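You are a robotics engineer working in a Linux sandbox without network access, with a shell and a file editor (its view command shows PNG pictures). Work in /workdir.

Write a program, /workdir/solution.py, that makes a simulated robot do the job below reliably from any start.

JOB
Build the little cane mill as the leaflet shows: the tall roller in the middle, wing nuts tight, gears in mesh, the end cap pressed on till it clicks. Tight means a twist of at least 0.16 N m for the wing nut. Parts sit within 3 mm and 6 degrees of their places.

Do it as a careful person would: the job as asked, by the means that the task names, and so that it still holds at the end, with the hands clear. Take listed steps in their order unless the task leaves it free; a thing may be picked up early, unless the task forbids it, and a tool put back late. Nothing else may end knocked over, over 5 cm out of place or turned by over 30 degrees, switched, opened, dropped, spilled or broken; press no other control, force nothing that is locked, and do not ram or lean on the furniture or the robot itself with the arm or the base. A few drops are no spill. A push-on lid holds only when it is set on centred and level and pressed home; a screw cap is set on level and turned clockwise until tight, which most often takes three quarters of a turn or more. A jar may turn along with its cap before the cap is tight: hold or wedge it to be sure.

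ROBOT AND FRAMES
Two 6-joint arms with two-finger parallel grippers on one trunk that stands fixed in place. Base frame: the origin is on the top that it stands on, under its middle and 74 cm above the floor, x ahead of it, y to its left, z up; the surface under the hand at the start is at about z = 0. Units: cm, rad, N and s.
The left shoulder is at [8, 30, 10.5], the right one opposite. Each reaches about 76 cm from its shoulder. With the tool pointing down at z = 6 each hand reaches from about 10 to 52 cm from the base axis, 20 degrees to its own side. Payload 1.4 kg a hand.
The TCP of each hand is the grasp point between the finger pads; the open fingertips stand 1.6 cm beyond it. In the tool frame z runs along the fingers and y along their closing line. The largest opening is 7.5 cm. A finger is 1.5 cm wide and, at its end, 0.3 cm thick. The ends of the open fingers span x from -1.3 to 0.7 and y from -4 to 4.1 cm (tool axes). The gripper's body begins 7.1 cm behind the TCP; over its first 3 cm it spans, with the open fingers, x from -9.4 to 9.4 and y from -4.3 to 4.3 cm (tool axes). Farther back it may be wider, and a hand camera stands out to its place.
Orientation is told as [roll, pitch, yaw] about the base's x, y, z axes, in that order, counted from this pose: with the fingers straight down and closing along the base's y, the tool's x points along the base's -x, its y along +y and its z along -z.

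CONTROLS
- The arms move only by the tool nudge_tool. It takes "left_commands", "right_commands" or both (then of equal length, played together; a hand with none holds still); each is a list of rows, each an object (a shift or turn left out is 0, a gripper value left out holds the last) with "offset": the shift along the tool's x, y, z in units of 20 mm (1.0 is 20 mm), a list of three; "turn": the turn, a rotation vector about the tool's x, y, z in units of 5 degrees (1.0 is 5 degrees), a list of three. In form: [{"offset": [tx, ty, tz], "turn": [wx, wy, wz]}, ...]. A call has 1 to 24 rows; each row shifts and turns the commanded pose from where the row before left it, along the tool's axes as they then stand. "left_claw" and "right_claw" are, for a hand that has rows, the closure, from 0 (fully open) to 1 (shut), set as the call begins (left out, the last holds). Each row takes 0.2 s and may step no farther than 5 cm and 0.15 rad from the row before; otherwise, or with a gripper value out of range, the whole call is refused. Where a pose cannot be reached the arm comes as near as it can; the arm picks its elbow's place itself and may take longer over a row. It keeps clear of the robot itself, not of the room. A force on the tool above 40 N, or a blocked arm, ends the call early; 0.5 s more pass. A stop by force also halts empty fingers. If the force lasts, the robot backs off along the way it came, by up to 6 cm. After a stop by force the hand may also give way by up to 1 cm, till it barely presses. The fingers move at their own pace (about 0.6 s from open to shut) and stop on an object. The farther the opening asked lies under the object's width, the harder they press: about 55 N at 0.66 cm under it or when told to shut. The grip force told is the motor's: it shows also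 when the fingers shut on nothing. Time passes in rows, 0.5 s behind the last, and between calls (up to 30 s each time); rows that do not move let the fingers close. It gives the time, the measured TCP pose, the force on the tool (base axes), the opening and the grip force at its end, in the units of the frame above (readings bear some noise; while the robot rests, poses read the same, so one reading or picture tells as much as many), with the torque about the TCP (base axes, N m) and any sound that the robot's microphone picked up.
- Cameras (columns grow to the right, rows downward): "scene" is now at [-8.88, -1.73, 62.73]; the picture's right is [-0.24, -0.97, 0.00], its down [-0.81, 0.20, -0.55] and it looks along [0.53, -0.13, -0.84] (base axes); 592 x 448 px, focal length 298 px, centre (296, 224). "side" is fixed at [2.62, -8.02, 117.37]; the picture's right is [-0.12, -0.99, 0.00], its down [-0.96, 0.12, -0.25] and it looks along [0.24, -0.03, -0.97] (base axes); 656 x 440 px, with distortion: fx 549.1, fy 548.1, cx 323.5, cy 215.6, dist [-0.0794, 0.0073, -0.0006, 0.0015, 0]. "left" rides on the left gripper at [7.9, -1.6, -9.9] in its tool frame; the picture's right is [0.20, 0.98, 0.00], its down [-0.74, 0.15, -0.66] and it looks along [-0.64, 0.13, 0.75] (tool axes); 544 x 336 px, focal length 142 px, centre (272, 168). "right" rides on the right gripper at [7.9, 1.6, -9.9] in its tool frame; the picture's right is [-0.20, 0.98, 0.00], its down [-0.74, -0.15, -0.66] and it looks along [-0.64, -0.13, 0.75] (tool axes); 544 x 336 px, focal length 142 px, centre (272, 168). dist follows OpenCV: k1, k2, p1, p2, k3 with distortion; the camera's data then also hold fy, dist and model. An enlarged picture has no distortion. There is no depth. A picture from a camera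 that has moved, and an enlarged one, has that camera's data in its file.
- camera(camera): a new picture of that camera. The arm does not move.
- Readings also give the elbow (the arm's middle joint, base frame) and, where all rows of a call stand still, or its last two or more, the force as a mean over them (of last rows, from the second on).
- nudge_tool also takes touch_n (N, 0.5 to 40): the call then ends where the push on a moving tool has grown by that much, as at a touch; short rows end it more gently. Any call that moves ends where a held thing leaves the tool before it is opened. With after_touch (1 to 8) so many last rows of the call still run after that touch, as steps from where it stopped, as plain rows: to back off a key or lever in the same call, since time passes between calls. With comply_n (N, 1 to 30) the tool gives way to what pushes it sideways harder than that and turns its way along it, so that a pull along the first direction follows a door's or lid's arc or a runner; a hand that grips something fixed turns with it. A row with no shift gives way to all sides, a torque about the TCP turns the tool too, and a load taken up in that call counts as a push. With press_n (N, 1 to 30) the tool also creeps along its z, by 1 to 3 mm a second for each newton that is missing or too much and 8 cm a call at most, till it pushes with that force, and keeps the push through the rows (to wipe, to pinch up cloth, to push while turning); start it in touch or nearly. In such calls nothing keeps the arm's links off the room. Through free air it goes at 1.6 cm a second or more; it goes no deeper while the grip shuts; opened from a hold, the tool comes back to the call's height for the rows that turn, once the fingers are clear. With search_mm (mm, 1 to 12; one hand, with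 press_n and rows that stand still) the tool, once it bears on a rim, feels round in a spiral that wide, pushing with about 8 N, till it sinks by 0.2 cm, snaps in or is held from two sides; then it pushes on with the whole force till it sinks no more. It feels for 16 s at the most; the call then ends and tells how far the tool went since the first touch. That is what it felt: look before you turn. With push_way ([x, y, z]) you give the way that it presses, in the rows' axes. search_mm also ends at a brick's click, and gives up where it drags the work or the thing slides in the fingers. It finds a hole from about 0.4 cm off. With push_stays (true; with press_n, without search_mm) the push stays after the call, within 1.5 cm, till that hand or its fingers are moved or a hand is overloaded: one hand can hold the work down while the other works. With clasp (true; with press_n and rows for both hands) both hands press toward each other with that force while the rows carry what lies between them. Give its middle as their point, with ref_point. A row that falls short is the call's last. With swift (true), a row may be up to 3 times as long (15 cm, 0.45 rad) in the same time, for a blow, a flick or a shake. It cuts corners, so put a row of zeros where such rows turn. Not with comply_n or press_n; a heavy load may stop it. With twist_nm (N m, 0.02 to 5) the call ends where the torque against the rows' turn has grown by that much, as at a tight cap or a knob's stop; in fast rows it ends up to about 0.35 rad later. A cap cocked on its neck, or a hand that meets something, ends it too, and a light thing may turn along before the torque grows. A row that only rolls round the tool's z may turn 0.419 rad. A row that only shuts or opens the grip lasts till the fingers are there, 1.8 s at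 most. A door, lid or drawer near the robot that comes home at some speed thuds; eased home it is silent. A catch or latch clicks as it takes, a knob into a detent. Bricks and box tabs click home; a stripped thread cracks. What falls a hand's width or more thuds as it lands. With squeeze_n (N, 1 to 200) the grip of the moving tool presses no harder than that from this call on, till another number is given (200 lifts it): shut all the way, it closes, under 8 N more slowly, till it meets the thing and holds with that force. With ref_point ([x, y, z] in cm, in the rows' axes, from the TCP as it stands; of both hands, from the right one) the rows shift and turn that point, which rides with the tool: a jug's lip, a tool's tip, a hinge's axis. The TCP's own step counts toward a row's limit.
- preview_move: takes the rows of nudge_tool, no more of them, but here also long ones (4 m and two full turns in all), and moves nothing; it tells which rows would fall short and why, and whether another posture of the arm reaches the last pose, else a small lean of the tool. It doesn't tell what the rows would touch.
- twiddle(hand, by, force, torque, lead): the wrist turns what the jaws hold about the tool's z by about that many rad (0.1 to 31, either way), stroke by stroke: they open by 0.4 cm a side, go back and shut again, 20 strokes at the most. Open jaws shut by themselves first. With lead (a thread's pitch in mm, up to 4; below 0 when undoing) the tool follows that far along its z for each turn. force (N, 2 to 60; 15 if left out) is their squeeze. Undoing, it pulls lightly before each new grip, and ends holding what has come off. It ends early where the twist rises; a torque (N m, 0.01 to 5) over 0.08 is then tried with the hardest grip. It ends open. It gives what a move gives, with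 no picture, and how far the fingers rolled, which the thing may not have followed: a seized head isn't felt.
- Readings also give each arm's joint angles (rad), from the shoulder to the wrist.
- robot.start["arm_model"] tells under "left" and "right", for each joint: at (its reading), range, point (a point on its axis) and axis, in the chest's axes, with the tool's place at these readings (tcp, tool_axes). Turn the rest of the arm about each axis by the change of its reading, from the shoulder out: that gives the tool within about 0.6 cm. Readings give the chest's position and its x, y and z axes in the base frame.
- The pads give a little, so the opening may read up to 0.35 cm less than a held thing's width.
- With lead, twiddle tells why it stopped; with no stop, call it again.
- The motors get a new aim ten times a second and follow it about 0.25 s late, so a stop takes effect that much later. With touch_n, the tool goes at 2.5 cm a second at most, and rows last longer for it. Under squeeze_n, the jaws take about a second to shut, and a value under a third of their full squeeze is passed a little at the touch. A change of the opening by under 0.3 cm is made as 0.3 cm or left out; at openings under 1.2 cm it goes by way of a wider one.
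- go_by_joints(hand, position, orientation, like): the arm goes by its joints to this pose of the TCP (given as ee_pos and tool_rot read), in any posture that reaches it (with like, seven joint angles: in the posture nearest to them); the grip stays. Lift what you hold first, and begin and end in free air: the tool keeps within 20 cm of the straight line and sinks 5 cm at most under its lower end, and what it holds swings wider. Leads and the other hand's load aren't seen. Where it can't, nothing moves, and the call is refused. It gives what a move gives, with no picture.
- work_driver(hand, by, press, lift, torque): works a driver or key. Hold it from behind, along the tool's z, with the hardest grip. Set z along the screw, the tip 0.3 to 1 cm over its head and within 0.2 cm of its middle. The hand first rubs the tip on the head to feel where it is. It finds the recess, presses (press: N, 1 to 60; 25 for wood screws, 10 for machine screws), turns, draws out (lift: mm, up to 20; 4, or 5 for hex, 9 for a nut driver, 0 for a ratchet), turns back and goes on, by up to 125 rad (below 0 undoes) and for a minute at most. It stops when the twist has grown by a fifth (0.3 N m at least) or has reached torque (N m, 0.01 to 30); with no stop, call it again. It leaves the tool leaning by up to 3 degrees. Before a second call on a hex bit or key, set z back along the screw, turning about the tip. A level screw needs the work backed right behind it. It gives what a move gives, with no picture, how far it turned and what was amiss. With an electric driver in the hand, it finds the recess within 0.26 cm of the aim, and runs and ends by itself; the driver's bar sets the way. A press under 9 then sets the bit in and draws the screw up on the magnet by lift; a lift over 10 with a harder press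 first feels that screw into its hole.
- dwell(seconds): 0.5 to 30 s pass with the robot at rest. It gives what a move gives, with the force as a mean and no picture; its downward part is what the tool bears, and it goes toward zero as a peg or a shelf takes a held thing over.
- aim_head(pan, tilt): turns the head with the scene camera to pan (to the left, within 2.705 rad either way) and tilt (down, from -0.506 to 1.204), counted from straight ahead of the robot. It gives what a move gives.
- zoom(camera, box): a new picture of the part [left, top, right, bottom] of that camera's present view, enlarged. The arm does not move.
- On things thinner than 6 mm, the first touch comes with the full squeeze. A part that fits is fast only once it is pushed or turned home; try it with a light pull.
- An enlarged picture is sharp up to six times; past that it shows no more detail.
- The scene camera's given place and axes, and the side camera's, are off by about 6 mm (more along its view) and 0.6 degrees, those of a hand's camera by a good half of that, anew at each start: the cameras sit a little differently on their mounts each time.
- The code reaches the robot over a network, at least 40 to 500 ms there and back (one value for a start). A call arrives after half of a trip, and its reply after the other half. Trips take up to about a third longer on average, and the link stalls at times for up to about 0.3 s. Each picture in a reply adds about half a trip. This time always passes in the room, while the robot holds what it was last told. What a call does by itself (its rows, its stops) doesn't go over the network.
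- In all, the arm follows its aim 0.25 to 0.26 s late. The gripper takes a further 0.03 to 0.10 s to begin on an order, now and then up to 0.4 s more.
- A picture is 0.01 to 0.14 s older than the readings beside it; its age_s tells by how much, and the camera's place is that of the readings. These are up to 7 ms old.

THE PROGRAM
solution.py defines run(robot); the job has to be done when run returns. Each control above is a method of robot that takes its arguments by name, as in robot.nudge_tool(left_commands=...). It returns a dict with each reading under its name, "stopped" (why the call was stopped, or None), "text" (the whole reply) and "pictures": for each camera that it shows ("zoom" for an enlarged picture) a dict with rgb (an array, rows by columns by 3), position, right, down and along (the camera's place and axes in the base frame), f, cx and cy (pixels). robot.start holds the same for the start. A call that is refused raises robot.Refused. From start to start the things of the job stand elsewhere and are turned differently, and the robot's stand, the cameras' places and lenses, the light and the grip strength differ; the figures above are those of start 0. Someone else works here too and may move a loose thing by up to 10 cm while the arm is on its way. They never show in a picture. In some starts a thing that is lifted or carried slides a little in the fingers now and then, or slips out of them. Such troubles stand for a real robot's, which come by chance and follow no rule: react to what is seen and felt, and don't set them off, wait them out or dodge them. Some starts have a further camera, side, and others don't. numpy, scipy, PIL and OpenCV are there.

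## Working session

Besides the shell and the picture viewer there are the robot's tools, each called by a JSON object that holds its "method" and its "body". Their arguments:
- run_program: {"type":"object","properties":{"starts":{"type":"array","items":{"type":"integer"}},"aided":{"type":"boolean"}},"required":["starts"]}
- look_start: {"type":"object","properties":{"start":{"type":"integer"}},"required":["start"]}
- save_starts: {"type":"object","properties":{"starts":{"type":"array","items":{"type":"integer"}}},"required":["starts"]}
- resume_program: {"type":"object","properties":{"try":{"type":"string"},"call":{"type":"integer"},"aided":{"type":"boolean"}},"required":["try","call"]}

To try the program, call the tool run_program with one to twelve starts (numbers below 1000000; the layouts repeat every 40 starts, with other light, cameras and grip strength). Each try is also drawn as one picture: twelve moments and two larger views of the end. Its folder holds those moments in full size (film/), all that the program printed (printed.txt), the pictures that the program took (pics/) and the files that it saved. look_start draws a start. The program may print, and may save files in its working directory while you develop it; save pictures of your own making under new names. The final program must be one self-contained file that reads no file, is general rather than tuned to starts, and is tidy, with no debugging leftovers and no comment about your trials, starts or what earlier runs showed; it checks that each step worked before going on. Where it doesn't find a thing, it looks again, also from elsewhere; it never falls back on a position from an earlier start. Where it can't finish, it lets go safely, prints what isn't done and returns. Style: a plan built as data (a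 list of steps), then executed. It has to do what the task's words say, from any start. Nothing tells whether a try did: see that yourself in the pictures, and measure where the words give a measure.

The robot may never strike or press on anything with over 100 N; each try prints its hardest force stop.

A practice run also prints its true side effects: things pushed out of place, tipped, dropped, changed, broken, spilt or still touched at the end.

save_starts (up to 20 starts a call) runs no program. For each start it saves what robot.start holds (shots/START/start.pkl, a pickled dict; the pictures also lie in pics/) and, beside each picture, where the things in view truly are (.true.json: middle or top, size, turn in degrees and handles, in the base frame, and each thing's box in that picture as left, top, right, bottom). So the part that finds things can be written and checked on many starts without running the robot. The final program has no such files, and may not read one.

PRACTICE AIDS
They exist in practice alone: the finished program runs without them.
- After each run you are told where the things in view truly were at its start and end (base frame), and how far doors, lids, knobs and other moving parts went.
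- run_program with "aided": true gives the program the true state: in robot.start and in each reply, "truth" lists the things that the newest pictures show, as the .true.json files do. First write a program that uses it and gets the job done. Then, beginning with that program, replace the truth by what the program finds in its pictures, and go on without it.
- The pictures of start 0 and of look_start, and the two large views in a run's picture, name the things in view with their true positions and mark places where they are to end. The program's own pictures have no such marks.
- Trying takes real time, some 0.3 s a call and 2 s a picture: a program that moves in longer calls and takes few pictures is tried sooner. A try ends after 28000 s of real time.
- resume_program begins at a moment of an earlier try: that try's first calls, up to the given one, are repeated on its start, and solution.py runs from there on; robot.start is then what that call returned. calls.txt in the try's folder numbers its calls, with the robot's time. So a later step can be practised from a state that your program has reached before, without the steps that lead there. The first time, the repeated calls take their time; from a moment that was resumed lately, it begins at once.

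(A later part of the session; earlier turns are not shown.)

```bash
cd /workdir && cat runs/033_start20/log.txt | cut -c1-250
```

```text
 669    9 seen wing nut [0.51 0.57] [0.51 0.   0.4 ] [346, 0, 262] place [-0.05 -0.    0.03] [-0.1   0.42 -0.73] tool [-0.01  0.08  0.04] 0.5
 669    9 CK step start the left wing nut
 671   10 mill 0.66 [232, 107] [-0.03  0.04 -0.  ] -0.07
 671   11 route start the left wing nut left 2.4 [-15.39 -15.11  -0.25] tilt 1 w 0.3 lean 35 [ 2.33 -0.    2.33]
 678   26 sight wing nut [0.51 0.6  0.54] [408, 447, 18] part [ 0.   -0.02 -0.03] tool [-0.09  0.1  -0.03]
 681   29 at grip None [-0.01 -0.06 -0.03] open 2.18/2.20 [-0.8, 4.3, 0.3]
 682   30 gripped 0.31 of 0.35 52.1 [1.6, -3.0, 1.9]
 683   32 lifted [0.9, -1.6, -0.5] 0.31 [-0.11  0.08  3.04] [-0.08 -0.4   1.08 -0.67  0.02  0.03]
 686   34 held wing nut [0.71 0.  ] [0.71 0.63 0.  ] [33, 245, 0] place [-0.08  0.01 -0.06] [-1.18 -0.34 -0.16] tool [ 0.09 -0.   -0.08] 0.1
 689   42 CK over start the left wing nut
 693   44 held wing nut [0.52 0.51] [0.56 0.43 0.   0.  ] [33, 16, 0, 0] place [0.01 0.02 0.01] [ 1.8  -0.3   0.37] tool [-0.14 -0.21 -0.03] 0.4
 693   44   off [0.15 0.14 0.7 ] [ 1.68 -0.75  0.1 ]
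 700   49 held wing nut [0.56 0.54] [0.61 0.46 0.   0.  ] [33, 16, 0, 0] place [-0.  0. -0.] [-0.74 -0.   -0.08] tool [ 0.15  0.12 -0.01] 0.2
 700   49   off [-0.08 -0.16  0.2 ] [-0.76  0.08 -0.25]
 706   54 held wing nut [0.55 0.54] [0.6  0.44 0.   0.  ] [34, 17, 0, 0] place [-0.   -0.01 -0.  ] [-0.39 -0.1  -0.1 ] tool [-0.03 -0.03  0.  ] 0.1
 706   54   off [0.   0.02 0.29] [-0.54 -0.19 -0.34]
 706   54 CK lined
 707   57    down 0 [-0.07  0.01  0.71] [ 0.01 -0.05  0.05] [1.1, -1.7, 1.6] 
 708   63    down 0 [ 0.01  0.06 -0.08] [ 0.05 -0.06  0.14] [-0.6, -1.3, 1.1] 
 709   69    down 3 [ 0.01  0.03 -0.18] [ 0.   -0.03 -0.18] [0.0, -1.9, 7.2] 
 712   94 opened [-0.05  0.04  0.01] [-0.04 -0.12 -0.04]
 716   97 seen wing nut [0.47 0.49] [0.47 0.57 0.57] [409, 446, 275] place [-0.05 -0.01 -0.06] [-0.73  0.11  0.24] tool [-0.17  0.04  0.14] 0.6
 717   98 TRUE [([32.5, -1.2, 14.1], -75.0, 0), ([32.5, -22.8, 13.3], 143.0, 0)]
 717   98 CK step tighten the left wing nut
 719   99 mill 0.67 [236, 140] [-0.03  0.04 -0.  ] -0.03
 726  109 seen wing nut [0.55 0.53] [0.55 0.45 0.  ] [412, 15, 0] place [-0.03 -0.01 -0.1 ] [-0.07  0.12  0.68] tool [ 0.03 -0.12  0.07] 0.4
 728  124 stroke 443..337 w 1.56 h 0.76 [-0.13, 0.09, 0.1] 
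 730  141 stroke 450..337 w 4.10 h 0.72 [0.01, 0.17, 0.08] 
 732  158 stroke 449..336 w 1.56 h 0.68 [0.21, 0.01, 0.06] 
 735  178 stroke 471..337 w 1.56 h 0.64 [-0.07, 0.16, 0.08] 
 737  196 stroke 449..337 w 4.10 h 0.60 [-0.14, -0.02, 0.08] 
 740  215 stroke 449..336 w 1.56 h 0.56 [-0.03, 0.05, 0.08] 
 743  233 stroke 471..336 w 1.56 h 0.51 [0.25, 0.01, 0.0] 
 745  250 stroke 449..337 w 4.10 h 0.47 [-0.23, 0.07, 0.08] 
 748  270 stroke 449..336 w 1.56 h 0.43 [0.26, 0.03, 0.11] 
 750  288 stroke 471..336 w 1.56 h 0.39 [0.19, -0.07, 0.11] 
 752  306 stroke 449..336 w 4.10 h 0.35 [0.02, -0.11, 0.07] 
 755  322 stroke 449..336 w 1.56 h 0.31 [0.05, -0.01, 0.07] 
 757  340 stroke 471..337 w 1.56 h 0.26 [0.02, 0.01, 0.02] 
 760  356 stroke 449..336 w 4.10 h 0.22 [0.15, 0.16, 0.03] 
 762  373 stroke 449..336 w 1.56 h 0.18 [0.19, -0.05, 0.08] 
 764  392 stroke 471..336 w 1.56 h 0.14 [-0.08, -0.05, 0.05] 
 767  409 stroke 449..336 w 4.10 h 0.10 [0.1, 0.0, 0.11] 
 769  433 stroke 449..337 w 1.56 h 0.06 [0.0, 0.08, 0.04] 
 772  456   stop stopped in row 13 (right hand): the torque grew by the amount asked; the commanded pose is now the measured one [0.0, -0.14, -0.11] 392
 773  462   stop  [-0.04, 0.04, 0.3] 386
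 774  467 stroke 472..378 w 1.58 h 0.03 [-0.01, 0.03, 0.61] 
 780  477 seen wing nut [0.49 0.63] [0.49 0.52 0.  ] [373, 179, 0] place [ 0.02 -0.02 -0.11] [-0.13 -0.97  3.83] tool [-0.01  0.08 -0.11] 0.5
 781  478 TRUE [([32.5, -1.2, 13.3], -137.0, 0), ([32.5, -22.8, 13.3], 144.0, 0)]
 781  478 CK step put on the middle gear
 783  479 mill 0.70 [187, 32] [-0.04  0.04  0.  ] -0.06
 785  481 flats ['0:0.53', '1:0.55', '16:0.40', '31:0.33', '36:0.32', '59:0.55'] -> -29.7 [401, 0]
 785  481 route put on the middle gear right 1.7 [ 13.56 -25.18   1.25] tilt 0 w 2.4 lean 20 [-0.24  0.42  2.99]
 790  486 sight gear [0.62 0.61 0.56] [371, 204, 293] part [ 0.02 -0.   -0.02] tool [-0.01  0.11  0.08]
 796  490 at grip None [-0.06 -0.04  0.04] open 4.18/4.20 [0.1, 0.2, 1.3]
 797  493 gripped 2.12 of 2.40 52.4 [3.4, -1.2, 2.3]
 798  497 lifted [-0.3, 0.4, -2.7] 2.12 [-0.2   0.05  2.98] [ 0.04  0.18  0.18  0.26  0.02 -0.09]
 802  500 held gear [0.64 0.  ] [0.64 0.62 0.48] [273, 125, 159] place [ 0.06 -0.02 -0.08] [0.2  0.14 0.12] tool [-0.02 -0.01 -0.06] 0.1
 803  506 CK over put on the middle gear
 807  509 held gear [0.5  0.54] [0.5  0.48 0.59 0.6 ] [450, 182, 245, 143] place [ 0.01  0.   -0.02] [-0.43 -0.19 -0.01] tool [-0.09  0.02  0.04] 0.3
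 807  509   off [-0.23 -0.04  1.03] [-0.62  0.41 -0.08]
 814  516 held gear [0.51 0.52] [0.52 0.49 0.6  0.57] [450, 182, 243, 147] place [ 0.  0. -0.] [-0.09  0.01 -0.03] tool [0.01 0.02 0.01] 0.1
 814  516   off [ 0.03 -0.01  0.33] [ 0.14 -0.03 -0.01]
 814  516 CK lined
 815  518    down 0 [-0.12  0.06  3.71] [0.02 0.13 0.11] [1.5, 1.7, 0.4] 
 816  520    down 0 [-0.05  0.03  2.87] [ 0.09  0.04 -0.01] [2.2, 1.4, 0.2] 
 817  522    down 0 [-0.05 -0.    1.7 ] [ 0.02  0.13 -0.12] [0.7, 1.5, -0.9] 
 818  525    down 0 [-0.   -0.05  0.41] [ 0.07  0.09 -0.01] [-0.1, 0.6, 0.0] 
 819  529    down 0 [-0.03 -0.01 -0.15] [-0.05  0.15 -0.03] [-0.6, 0.1, -0.7] 
 821  548    down 0 [-0.09  0.08  0.01] [0.02 0.34 0.14] [1.0, 1.0, 0.9] 
 822  553    down 3 [-0.12  0.09 -0.1 ] [-0.06  0.44  0.22] [-1.7, -1.3, 1.9] 
 824  560 opened [-0.11 -0.02 -0.03] [ 0.1   0.1  -0.22]
 828  563 seen gear [0.55 0.51] [0.55 0.6  0.52] [225, 298, 183] place [-0.01  0.03 -0.05] [-0.06  0.21 -0.28] tool [ 0.01 -0.03  0.05] 0.3
 829  564 TRUE [([32.4, -11.9, 13.5], 30.0, 0), ([49.1, -50.8, 2.4], 175.0, 0), ([33.9, -55.4, 2.4], -62.0, 0)]
 829  564 CK step mesh the right gear
 831  565 mill 0.66 [244, 137] [-0.04  0.04 -0.  ] -0.07
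 833  567 flats ['-7:0.28', '14:0.24', '32:0.44', '35:0.45', '39:0.42', '42:0.38'] -> -25.6 [245, 0]
 833  567 route mesh the right gear right 1.5 [  1.37 -43.36   1.22] tilt 0 w 2.4 lean 20 [-0.24  0.42  2.99]
 837  572 sight gear [0.53 0.61 0.46] [371, 49, 38] part [ 0.01 -0.02 -0.03] tool [-0.01  0.17  0.05]
 841  575 at grip None [ 0.04  0.03 -0.01] open 4.11/4.20 [-2.5, 1.8, -0.2]
 842  578 gripped 2.41 of 2.40 51.6 [-2.3, 1.1, 0.2]
 843  582 lifted [0.2, 0.6, -3.5] 2.41 [-0.15  0.19  3.05] [ 0.04 -0.1   0.41  0.11 -0.    0.13]
 846  583 held gear [0.49 0.  ] [0.49 0.72 0.34] [274, 8, 21] place [ 0.04 -0.01 -0.06] [ 1.07 -0.27  0.1 ] tool [-0.   -0.03 -0.09] 0.0
 848  589 CK over mesh the right gear
 852  592 held gear [0.46 0.47] [0.46 0.46 0.6  0.51] [450, 181, 246, 103] place [ 0.02  0.01 -0.02] [-0.6   0.09 -0.25] tool [ 0.07 -0.11  0.05] 0.4
 852  592   off [-0.1   0.06  0.91] [-0.    0.17  0.08]
 859  598 held gear [0.45 0.48] [0.45 0.46 0.57 0.51] [450, 182, 250, 134] place [ 0.    0.   -0.01] [ 0.01 -0.12  0.11] tool [-0.06  0.12 -0.01] 0.2
 859  598   off [0.14 0.11 0.28] [ 0.12 -0.32  0.4 ]
 866  604 held gear [0.45 0.47] [0.44 0.46 0.59 0.53] [450, 181, 247, 121] place [-0.   -0.01  0.  ] [-0.15  0.   -0.11] tool [ 0.04 -0.04  0.03] 0.1
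 866  604   off [-0.05 -0.1   0.34] [-0.03  0.04 -0.31]
 866  604 CK lined
 867  608    down 0 [-0.06 -0.03  0.52] [-0.11 -0.09  0.05] [-1.0, -0.9, -2.7] 
 868  614    down 0 [0.02 0.08 0.39] [ 0.33 -0.78  0.11] [-1.2, -0.7, 10.6] 
 869  625    down 3 [-0.03 -0.02  0.38] [-0.15 -0.57 -0.63] [-2.4, -1.4, 7.9] 
 870  642    down 6 [-0.06 -0.04  0.34] [ 0.03 -0.5  -0.45] [-0.9, -0.3, 10.5] 
 871  671    down 9 [-0.18 -0.11 -0.27] [-0.41  0.55 -0.43] [3.4, 3.2, 1.9] 
 873  684    down 0 [ 0.02 -0.    1.11] [ 0.48 -0.29 -0.12] [-0.6, -0.2, 5.8] 
 874  691    down 3 [-0.09  0.04  1.04] [ 0.35 -0.08 -0.18] [-0.7, -1.0, 3.1] 
 875  704    down 6 [-0.05 -0.06  0.88] [ 0.18  0.36 -0.82] [0.4, 0.3, 10.6] 
 876  716    down 6 [-0.05  0.01  0.82] [ 0.52  0.22 -0.78] [-3.0, -1.6, 7.1] 
 877  731    down 9 [-0.08  0.02  0.72] [ 0.33  0.38 -1.77] [-0.2, -2.3, 11.4] 
 878  745    down 9 [-0.08  0.03  0.68] [ 0.48  0.02 -1.46] [0.4, -1.8, 18.4] 
 879  766    down 12 [-0.22 -0.13 -0.09] [-0.49  1.07 -0.41] [2.4, 2.6, 1.0] 
 881  777 opened [-0.1  -0.07 -0.07] [-0.32 -0.38  0.08]
 885  781 seen gear [0.53 0.46] [0.53 0.58 0.47] [242, 264, 139] place [-0.06  0.03  0.01] [0.11 0.35 5.87] tool [-0.1   0.08  0.04] 0.3
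 886  782 TRUE [([32.6, -11.9, 13.5], 53.0, 0), ([49.1, -50.8, 2.4], 175.0, 0), ([32.5, -16.9, 13.5], 51.0, 0)]
 886  782 CK step mesh the left gear
 888  783 mill 0.66 [244, 137] [-0.04  0.05  0.  ] -0.06
 890  785 flats ['-13:0.46', '8:0.26', '28:0.28', '43:0.46', '45:0.46', '46:0.46'] -> 29.3 [241, 246]
 890  785 route mesh the left gear right 3.4 [ 16.55 -38.76   1.27] tilt 0 w 2.4 lean 50 [-0.75  0.75  2.83]
 895  790 sight gear [0.6  0.57 0.54] [310, 145, 180] part [ 0.02 -0.01 -0.  ] tool [ 0.08  0.18 -0.05]
 899  793 at grip None [-0.03  0.    0.01] open 4.10/4.20 [-1.9, 1.6, -0.3]
 900  797 gripped 2.09 of 2.40 51.5 [-1.7, 2.0, 1.8]
 901  802 lifted [0.0, -1.2, -3.4] 2.09 [-0.25  0.01  2.81] [-0.13  0.39 -0.13  0.83  0.14 -0.14]
 905  805 held gear [0.38 0.  ] [0.38 0.33 0.31] [257, 90, 97] place [ 0.08 -0.02  0.11] [4.38 3.31 3.31] tool [-0.01 -0.21  0.06] 0.2
 905  807 Traceback (most recent call last):
  File "solution.py", line 2449, in run
    try: experiment(robot)
         ~~~~~~~~~~^^^^^^^
  File "solution.py", line 2464, in experiment
    checkpoint(b, 'step', s); b.eyes.check_mill(); getattr(b, s.skill)(s)
                                                   ~~~~~~~~~~~~~~~~~~~^^^
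  File "solution.py", line 2320, in key_on
    arm, _, seat = self.fetch(step, goals)
                   ~~~~~~~~~~^^^^^^^^^^^^^
  File "solution.py", line 2208, in fetch
    self.travel(arm, station(T, *spot.way[-1]) @ inv(arm.in_hand))
    ~~~~~~~~~~~^^^^^^^^^^^^^^^^^^^^^^^^^^^^^^^^^^^^^^^^^^^^^^^^^^^
  File "solution.py", line 1933, in travel
    path = self.world.find_path(arm, q, opening or arm.opening)
  File "solution.py", line 1285, in find_path
    raise Trouble(f"no free way for the {arm.side} arm")
<run_path>.Trouble: no free way for the right arm

 905  807 END
```

```bash
cd /workdir; cat fake.py tmp/s2.py tmp/pl.py tmp/off.py lib.py | cut -c1-220
```

```text
exec(open('/workdir/lib.py').read())
def say(*a): print(*a,flush=True)
class Fake:
    """serves recorded zooms by resampling the best recorded picture"""
    class Refused(Exception): pass
    def __init__(s,st):
        s.L=load('/workdir/runs/011_start%d/data.pkl'%st); s.truth=s.L[-1]['truth']
        full={e['cam']:e for e in s.L if e['tag']=='full'}
        s.start=dict(full['scene']['state']); s.start['pictures']={c:e['pic'] for c,e in full.items()}
        for side in('left','right'):
            C=read_pose(s.start,side)@pose((7.9,0,-9.9)); s.start['pictures'][side]=dict(position=C[:3,3],right=C[:3,0],down=C[:3,1],along=C[:3,2])
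        b=[t for t in s.truth if t['name']=='bridge plate'][0]['centre']; s.mill=np.array([b[0]-15,b[1],1.2])
    def zoom(s,camera,box):
        p=s.start['pictures'][camera]; h,w=p['rgb'].shape[:2]; K=np.array([[p['f'],0,p['cx']],[0,p.get('fy',p['f']),p['cy']],[0,0,1.]]); D=np.array(p.get('dist',np.zeros(5)),float)
        a,b=cv2.undistortPoints(np.array(box,float).reshape(2,1,2),K,D)[:,0]; f=w/(b[0]-a[0]); c=np.array([w,h])/2-f*(a+b)/2
        u,v=np.meshgrid(np.arange(w)+.5,np.arange(h)+.5); n=np.dstack([(u-c[0])/f,(v-c[1])/f]); r2=(n*n).sum(-1,keepdims=True)
        uv=n*(1+D[0]*r2+D[1]*r2*r2)*[K[0,0],K[1,1]]+K[:2,2]-.5; im=cv2.remap(p['rgb'],uv.astype(np.float32),None,cv2.INTER_CUBIC)
        Z_=[e['pic'] for e in s.L[:-1] if e['cam']==camera and e['tag']!='full']
        for q in sorted(Z_,key=lambda q:(round(q['f']/p['f']),-np.linalg.norm((np.array(q['rgb'].shape[1::-1])/2-[q['cx'],q['cy']])/q['f']-(a+b)/2))):
            uv=(n*q['f']+[q['cx']-.5,q['cy']-.5]).astype(np.float32); m=(uv>1).all(-1)&(uv<np.array(q['rgb'].shape[1::-1])-2).all(-1)
            if m.any(): src=q['rgb'] if q['f']<1.4*f else cv2.GaussianBlur(q['rgb'],(0,0),.4*q['f']/f); im[m]=cv2.remap(src,uv,None,cv2.INTER_CUBIC)[m]
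        return dict(pictures=dict(zoom=dict(p,rgb=im,f=f,cx=c[0],cy=c[1],dist=None)))
NAMES={'bronze bush':'bush','side roller':'side roller','king roller':'king roller','iron gear':'gear','spacer tube':'spacer','bridge plate':'bridge','mill crank':'crank','wing nut':'wing nut','end cap':'end cap'}
def compare(parts,truth,mill,quiet=True):
    left=list(parts); out=[]
    for t in truth:
        if t['name'] not in NAMES: continue
        c=np.array(t['centre'])-mill; P=[p for p in left if p.kind.name==NAMES[t['name']]]
        p=min(P,key=lambda p:np.linalg.norm(p.middle-c)) if P else None
        if p is None or np.linalg.norm(p.middle-c)>2.5: out.append('MISS %s %s tilt %s'%(t['name'],c,t['tilt'])); continue
        left.remove(p); d=p.middle-c; dt=p.tilt/DEG-t['tilt']
        if not quiet or np.linalg.norm(d)>.35 or abs(dt)>7: out.append('%s %s d %s tilt %s%+.0f'%(t['name'],c,d.round(2),t['tilt'],dt))
    return out+['EXTRA %s %s'%(p.kind.name,p.middle) for p in left]
exec(open('fake.py').read())
say=lambda *a:None
for st in map(int,sys.argv[1:]):
    r=Fake(st); link=Link(r); w=World(); w.arms={s:Arm(link,s) for s in('left','right')}; e=Eyes(link,w)
    e.find_mill(); tiles=e.tiles(); e.find_bystanders(tiles)
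    e.survey(tiles,e.shoot_fixed); print(st,compare(w.parts,r.truth,r.mill))
    pickle.dump(dict(parts=[(p.kind.name,p.T) for p in w.parts],leaflet=w.fixtures[2][1],heap=[(s.half[0],T) for s,T in w.fixtures[3:]],stand=w.stand[0][1]),open('tmp/world%d.pkl'%st,'wb'))
exec(open('fake.py').read())
KN={k.name:k for k in KINDS}
def world_of(st):
    r=Fake(44); link=Link(r); w=World(); w.arms={s:Arm(link,s) for s in('left','right')}; d=pickle.load(open('tmp/world%d.pkl'%st,'rb'))
    w.set_stand(d['stand']); w.parts=[Part(KN[n],T) for n,T in d['parts']]; w.fixtures+=[(LEAFLET_SHAPE,d['leaflet'])]+[(heap_shape(r),T) for r,T in d['heap']]
    return w
def lean(T): return '%.0f%s'%(angle_between(T[:3,2],-Z)/DEG,'b' if T[2,0]<0 else 't')
if __name__=='__main__':
  for st in map(int,sys.argv[1:]):
    w=world_of(st); out=[]; t00=time.time()
    for step in PLAN:
        if not w.loose(step.kind): continue
        goal=goals_of(step); o=step.name+':'
        for k in range(5):
            t0=time.time(); r=min((Route(w,p,goal) for p in w.loose(step.kind)),key=lambda r:r.cost); p=r.part
            if r.cost==np.inf: o+=' FAIL %s t%.0f'%(p.middle.round(0),p.tilt/DEG); break
            spot,T=r.next_spot(r.grip); o+=' %s%.1f t%.0f w%.1f %s>%s'%(r.arm.side[0],r.cost,p.tilt/DEG,r.width,lean(r.start@r.grip),lean(T@r.grip))
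            if spot in goal: o+=" sw%.0f"%(spot.way[-1][1]/DEG) if p.kind is BRIDGE else ""; break
            p.T=spot.rest.T; o+=' H' if spot.socket else ''
        p.T=p.seat=goal[0].T
        if k or r.cost>3: out.append(o)
    print(st,inv(w.stand[0][1])[:2,3].round(0),'%.0fs'%(time.time()-t00)); print('  '+'\n  '.join(out),flush=True)
# load the dev build offline and restore a checkpoint without a robot
import sys,os,pickle
sys.path.insert(0,'/workdir')
import glob
exec(compile(''.join(open(f).read() for f in sorted(glob.glob('/workdir/src/*.py')))+open('/workdir/harness.py').read(),'sol','exec'))
say=lambda *a: print(*a)
class _No: pass
def peek(path):
    _D['robot']=None
    b, tag, args, parts = _U(open(path,'rb')).load()
    for s,p in zip(PLAN,parts): s.part=p
    return b,args
import glob,pickle,sys,time
sys.path.insert(0,'/workdir')
for _f in sorted(glob.glob('/workdir/src/*.py')): exec(compile(open(_f).read(),_f,'exec'))
from mont import mont
from truth import truth,start
np.set_printoptions(precision=3,suppress=True,linewidth=170)
def draw(sightings,k=2,crop=False,pad=25,size=None):
    v=sightings[0].view; im=cv2.resize(v.rgb[...,::-1],None,fx=k,fy=k,interpolation=cv2.INTER_CUBIC); U=[]
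    for s in sightings:
        uv=s.trace()[1]; U.append(uv)
        for p in uv: cv2.circle(im,tuple(((p+.5)*k*16-8).astype(int)),12,(0,255,0),-1,cv2.LINE_AA,4)
    U=np.vstack(U)
    if crop and len(U):
        a=np.maximum((U.min(0)-pad)*k,0).astype(int); b=((U.max(0)+pad)*k).astype(int); im=im[a[1]:b[1],a[0]:b[0]]
    if size: f=size/max(im.shape[:2]); im=cv2.resize(im,None,fx=f,fy=f,interpolation=cv2.INTER_AREA)
    return im
def bundle(build,D,keys,items,iters=4,pitch=1.0,prior=0.2,quiet=False):
    """items: list of (sighting, unknown or None) ; build(D)->shape shared by those whose .tag is True. Schur on dims."""
    for it in range(iters):
        sh=build(D); alt=[build({**D,k:D[k]+.011}) for k in keys]
        H=np.eye(len(keys))/prior**2; g=np.zeros(len(keys)); sc=[]
        for S,U in items:
            for s in S:
                if getattr(s,'tag',True): s.shape=sh
            f=Fit(S,U); f.run((0,)) ; sc.append(f.score)
            Hs=np.zeros((len(f.x)+len(keys),)*2); gs=np.zeros(len(Hs))
            for s,tw in zip(S,f._twists()):
                seen,uv,n,pa=s.trace()
                if len(uv)<5: continue
                push=np.column_stack([n,-(n*seen[:,:2]).sum(1)/seen[:,2]])*s.view.f/seen[:,2:]
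                J=np.hstack([push,cross(seen,push)])@tw; Jd=np.zeros((len(uv),len(keys)))
                if getattr(s,'tag',True):
                  m=s.most; s.most=10**6
                  for j,a in enumerate(alt):
                    s.shape=a; s2,uv2,n2,_=s.trace()
                    d,i=spatial.cKDTree(s2).query(seen); ok=(d<.6*sh.step)&(abs((n2[i]*n).sum(1))>.98)
                    dd=((uv2[i]-uv)*(n+n2[i]*np.sign((n2[i]*n).sum(1))[:,None])/2).sum(1)/.011
                    Jd[:,j]=np.where(ok&(abs(dd)<3*s.view.f/seen[:,2]),dd,0)
                  s.shape=sh; s.most=m
                pl,pw=edge_peaks(*edge_profiles(s.view,uv,n,pa,pitch)); pl=pl*pitch
                wd=max(1.2,4/(1+it))*pitch
                pull=pw*np.exp(-.5*(pl/wd)**2); t=pl[np.arange(len(uv)),pull.argmax(1)]; w=pull.max(1)/(pull.max(1)+.15)
                A=np.hstack([J,Jd]); Hs+=A.T@(A*w[:,None]); gs+=A.T@(w*t)
            k=len(f.x); Hpp=Hs[:k,:k]+np.eye(k); Hi=np.linalg.inv(Hpp)
            H+=Hs[k:,k:]-Hs[k:,:k]@Hi@Hs[:k,k:]; g+=gs[k:]-Hs[k:,:k]@Hi@gs[:k]
            for u in U: u.guess=u.T
        d=np.linalg.solve(H,g)
        for k,x in zip(keys,d): D[k]=float(D[k]+x)
        if not quiet or it==iters-1: print('%.3f'%np.mean(sc),' '.join('%s=%.3f'%(k,D[k]) for k in keys))
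    print('sd',' '.join('%s:%.3f'%(k,x) for k,x in zip(keys,np.sqrt(np.diag(np.linalg.inv(H))))))
    return D
def load(path):
    L=pickle.load(open(path,'rb'))
    for e in L:
        if 'pic' in e and e['pic']['rgb'].ndim<3: e['pic']['rgb']=cv2.imdecode(e['pic']['rgb'],1)
    return L
```

```bash
cd /workdir && ls && wc -l src/*.py
```

```text
build.py
dev.py
exp
fake.py
harness.py
lg.sh
lib.py
mont.py
pics
runs
shots
solution.py
src
start0
tmp
truth.py
   175 src/a_geo.py
   156 src/b_shape.py
   255 src/c_fit.py
   273 src/d_kit.py
   264 src/e_arm.py
   162 src/f_world.py
   362 src/g_eyes.py
   203 src/h_plan.py
    40 src/i_steps.py
   284 src/j_hands.py
   218 src/k_build.py
  2392 total
```

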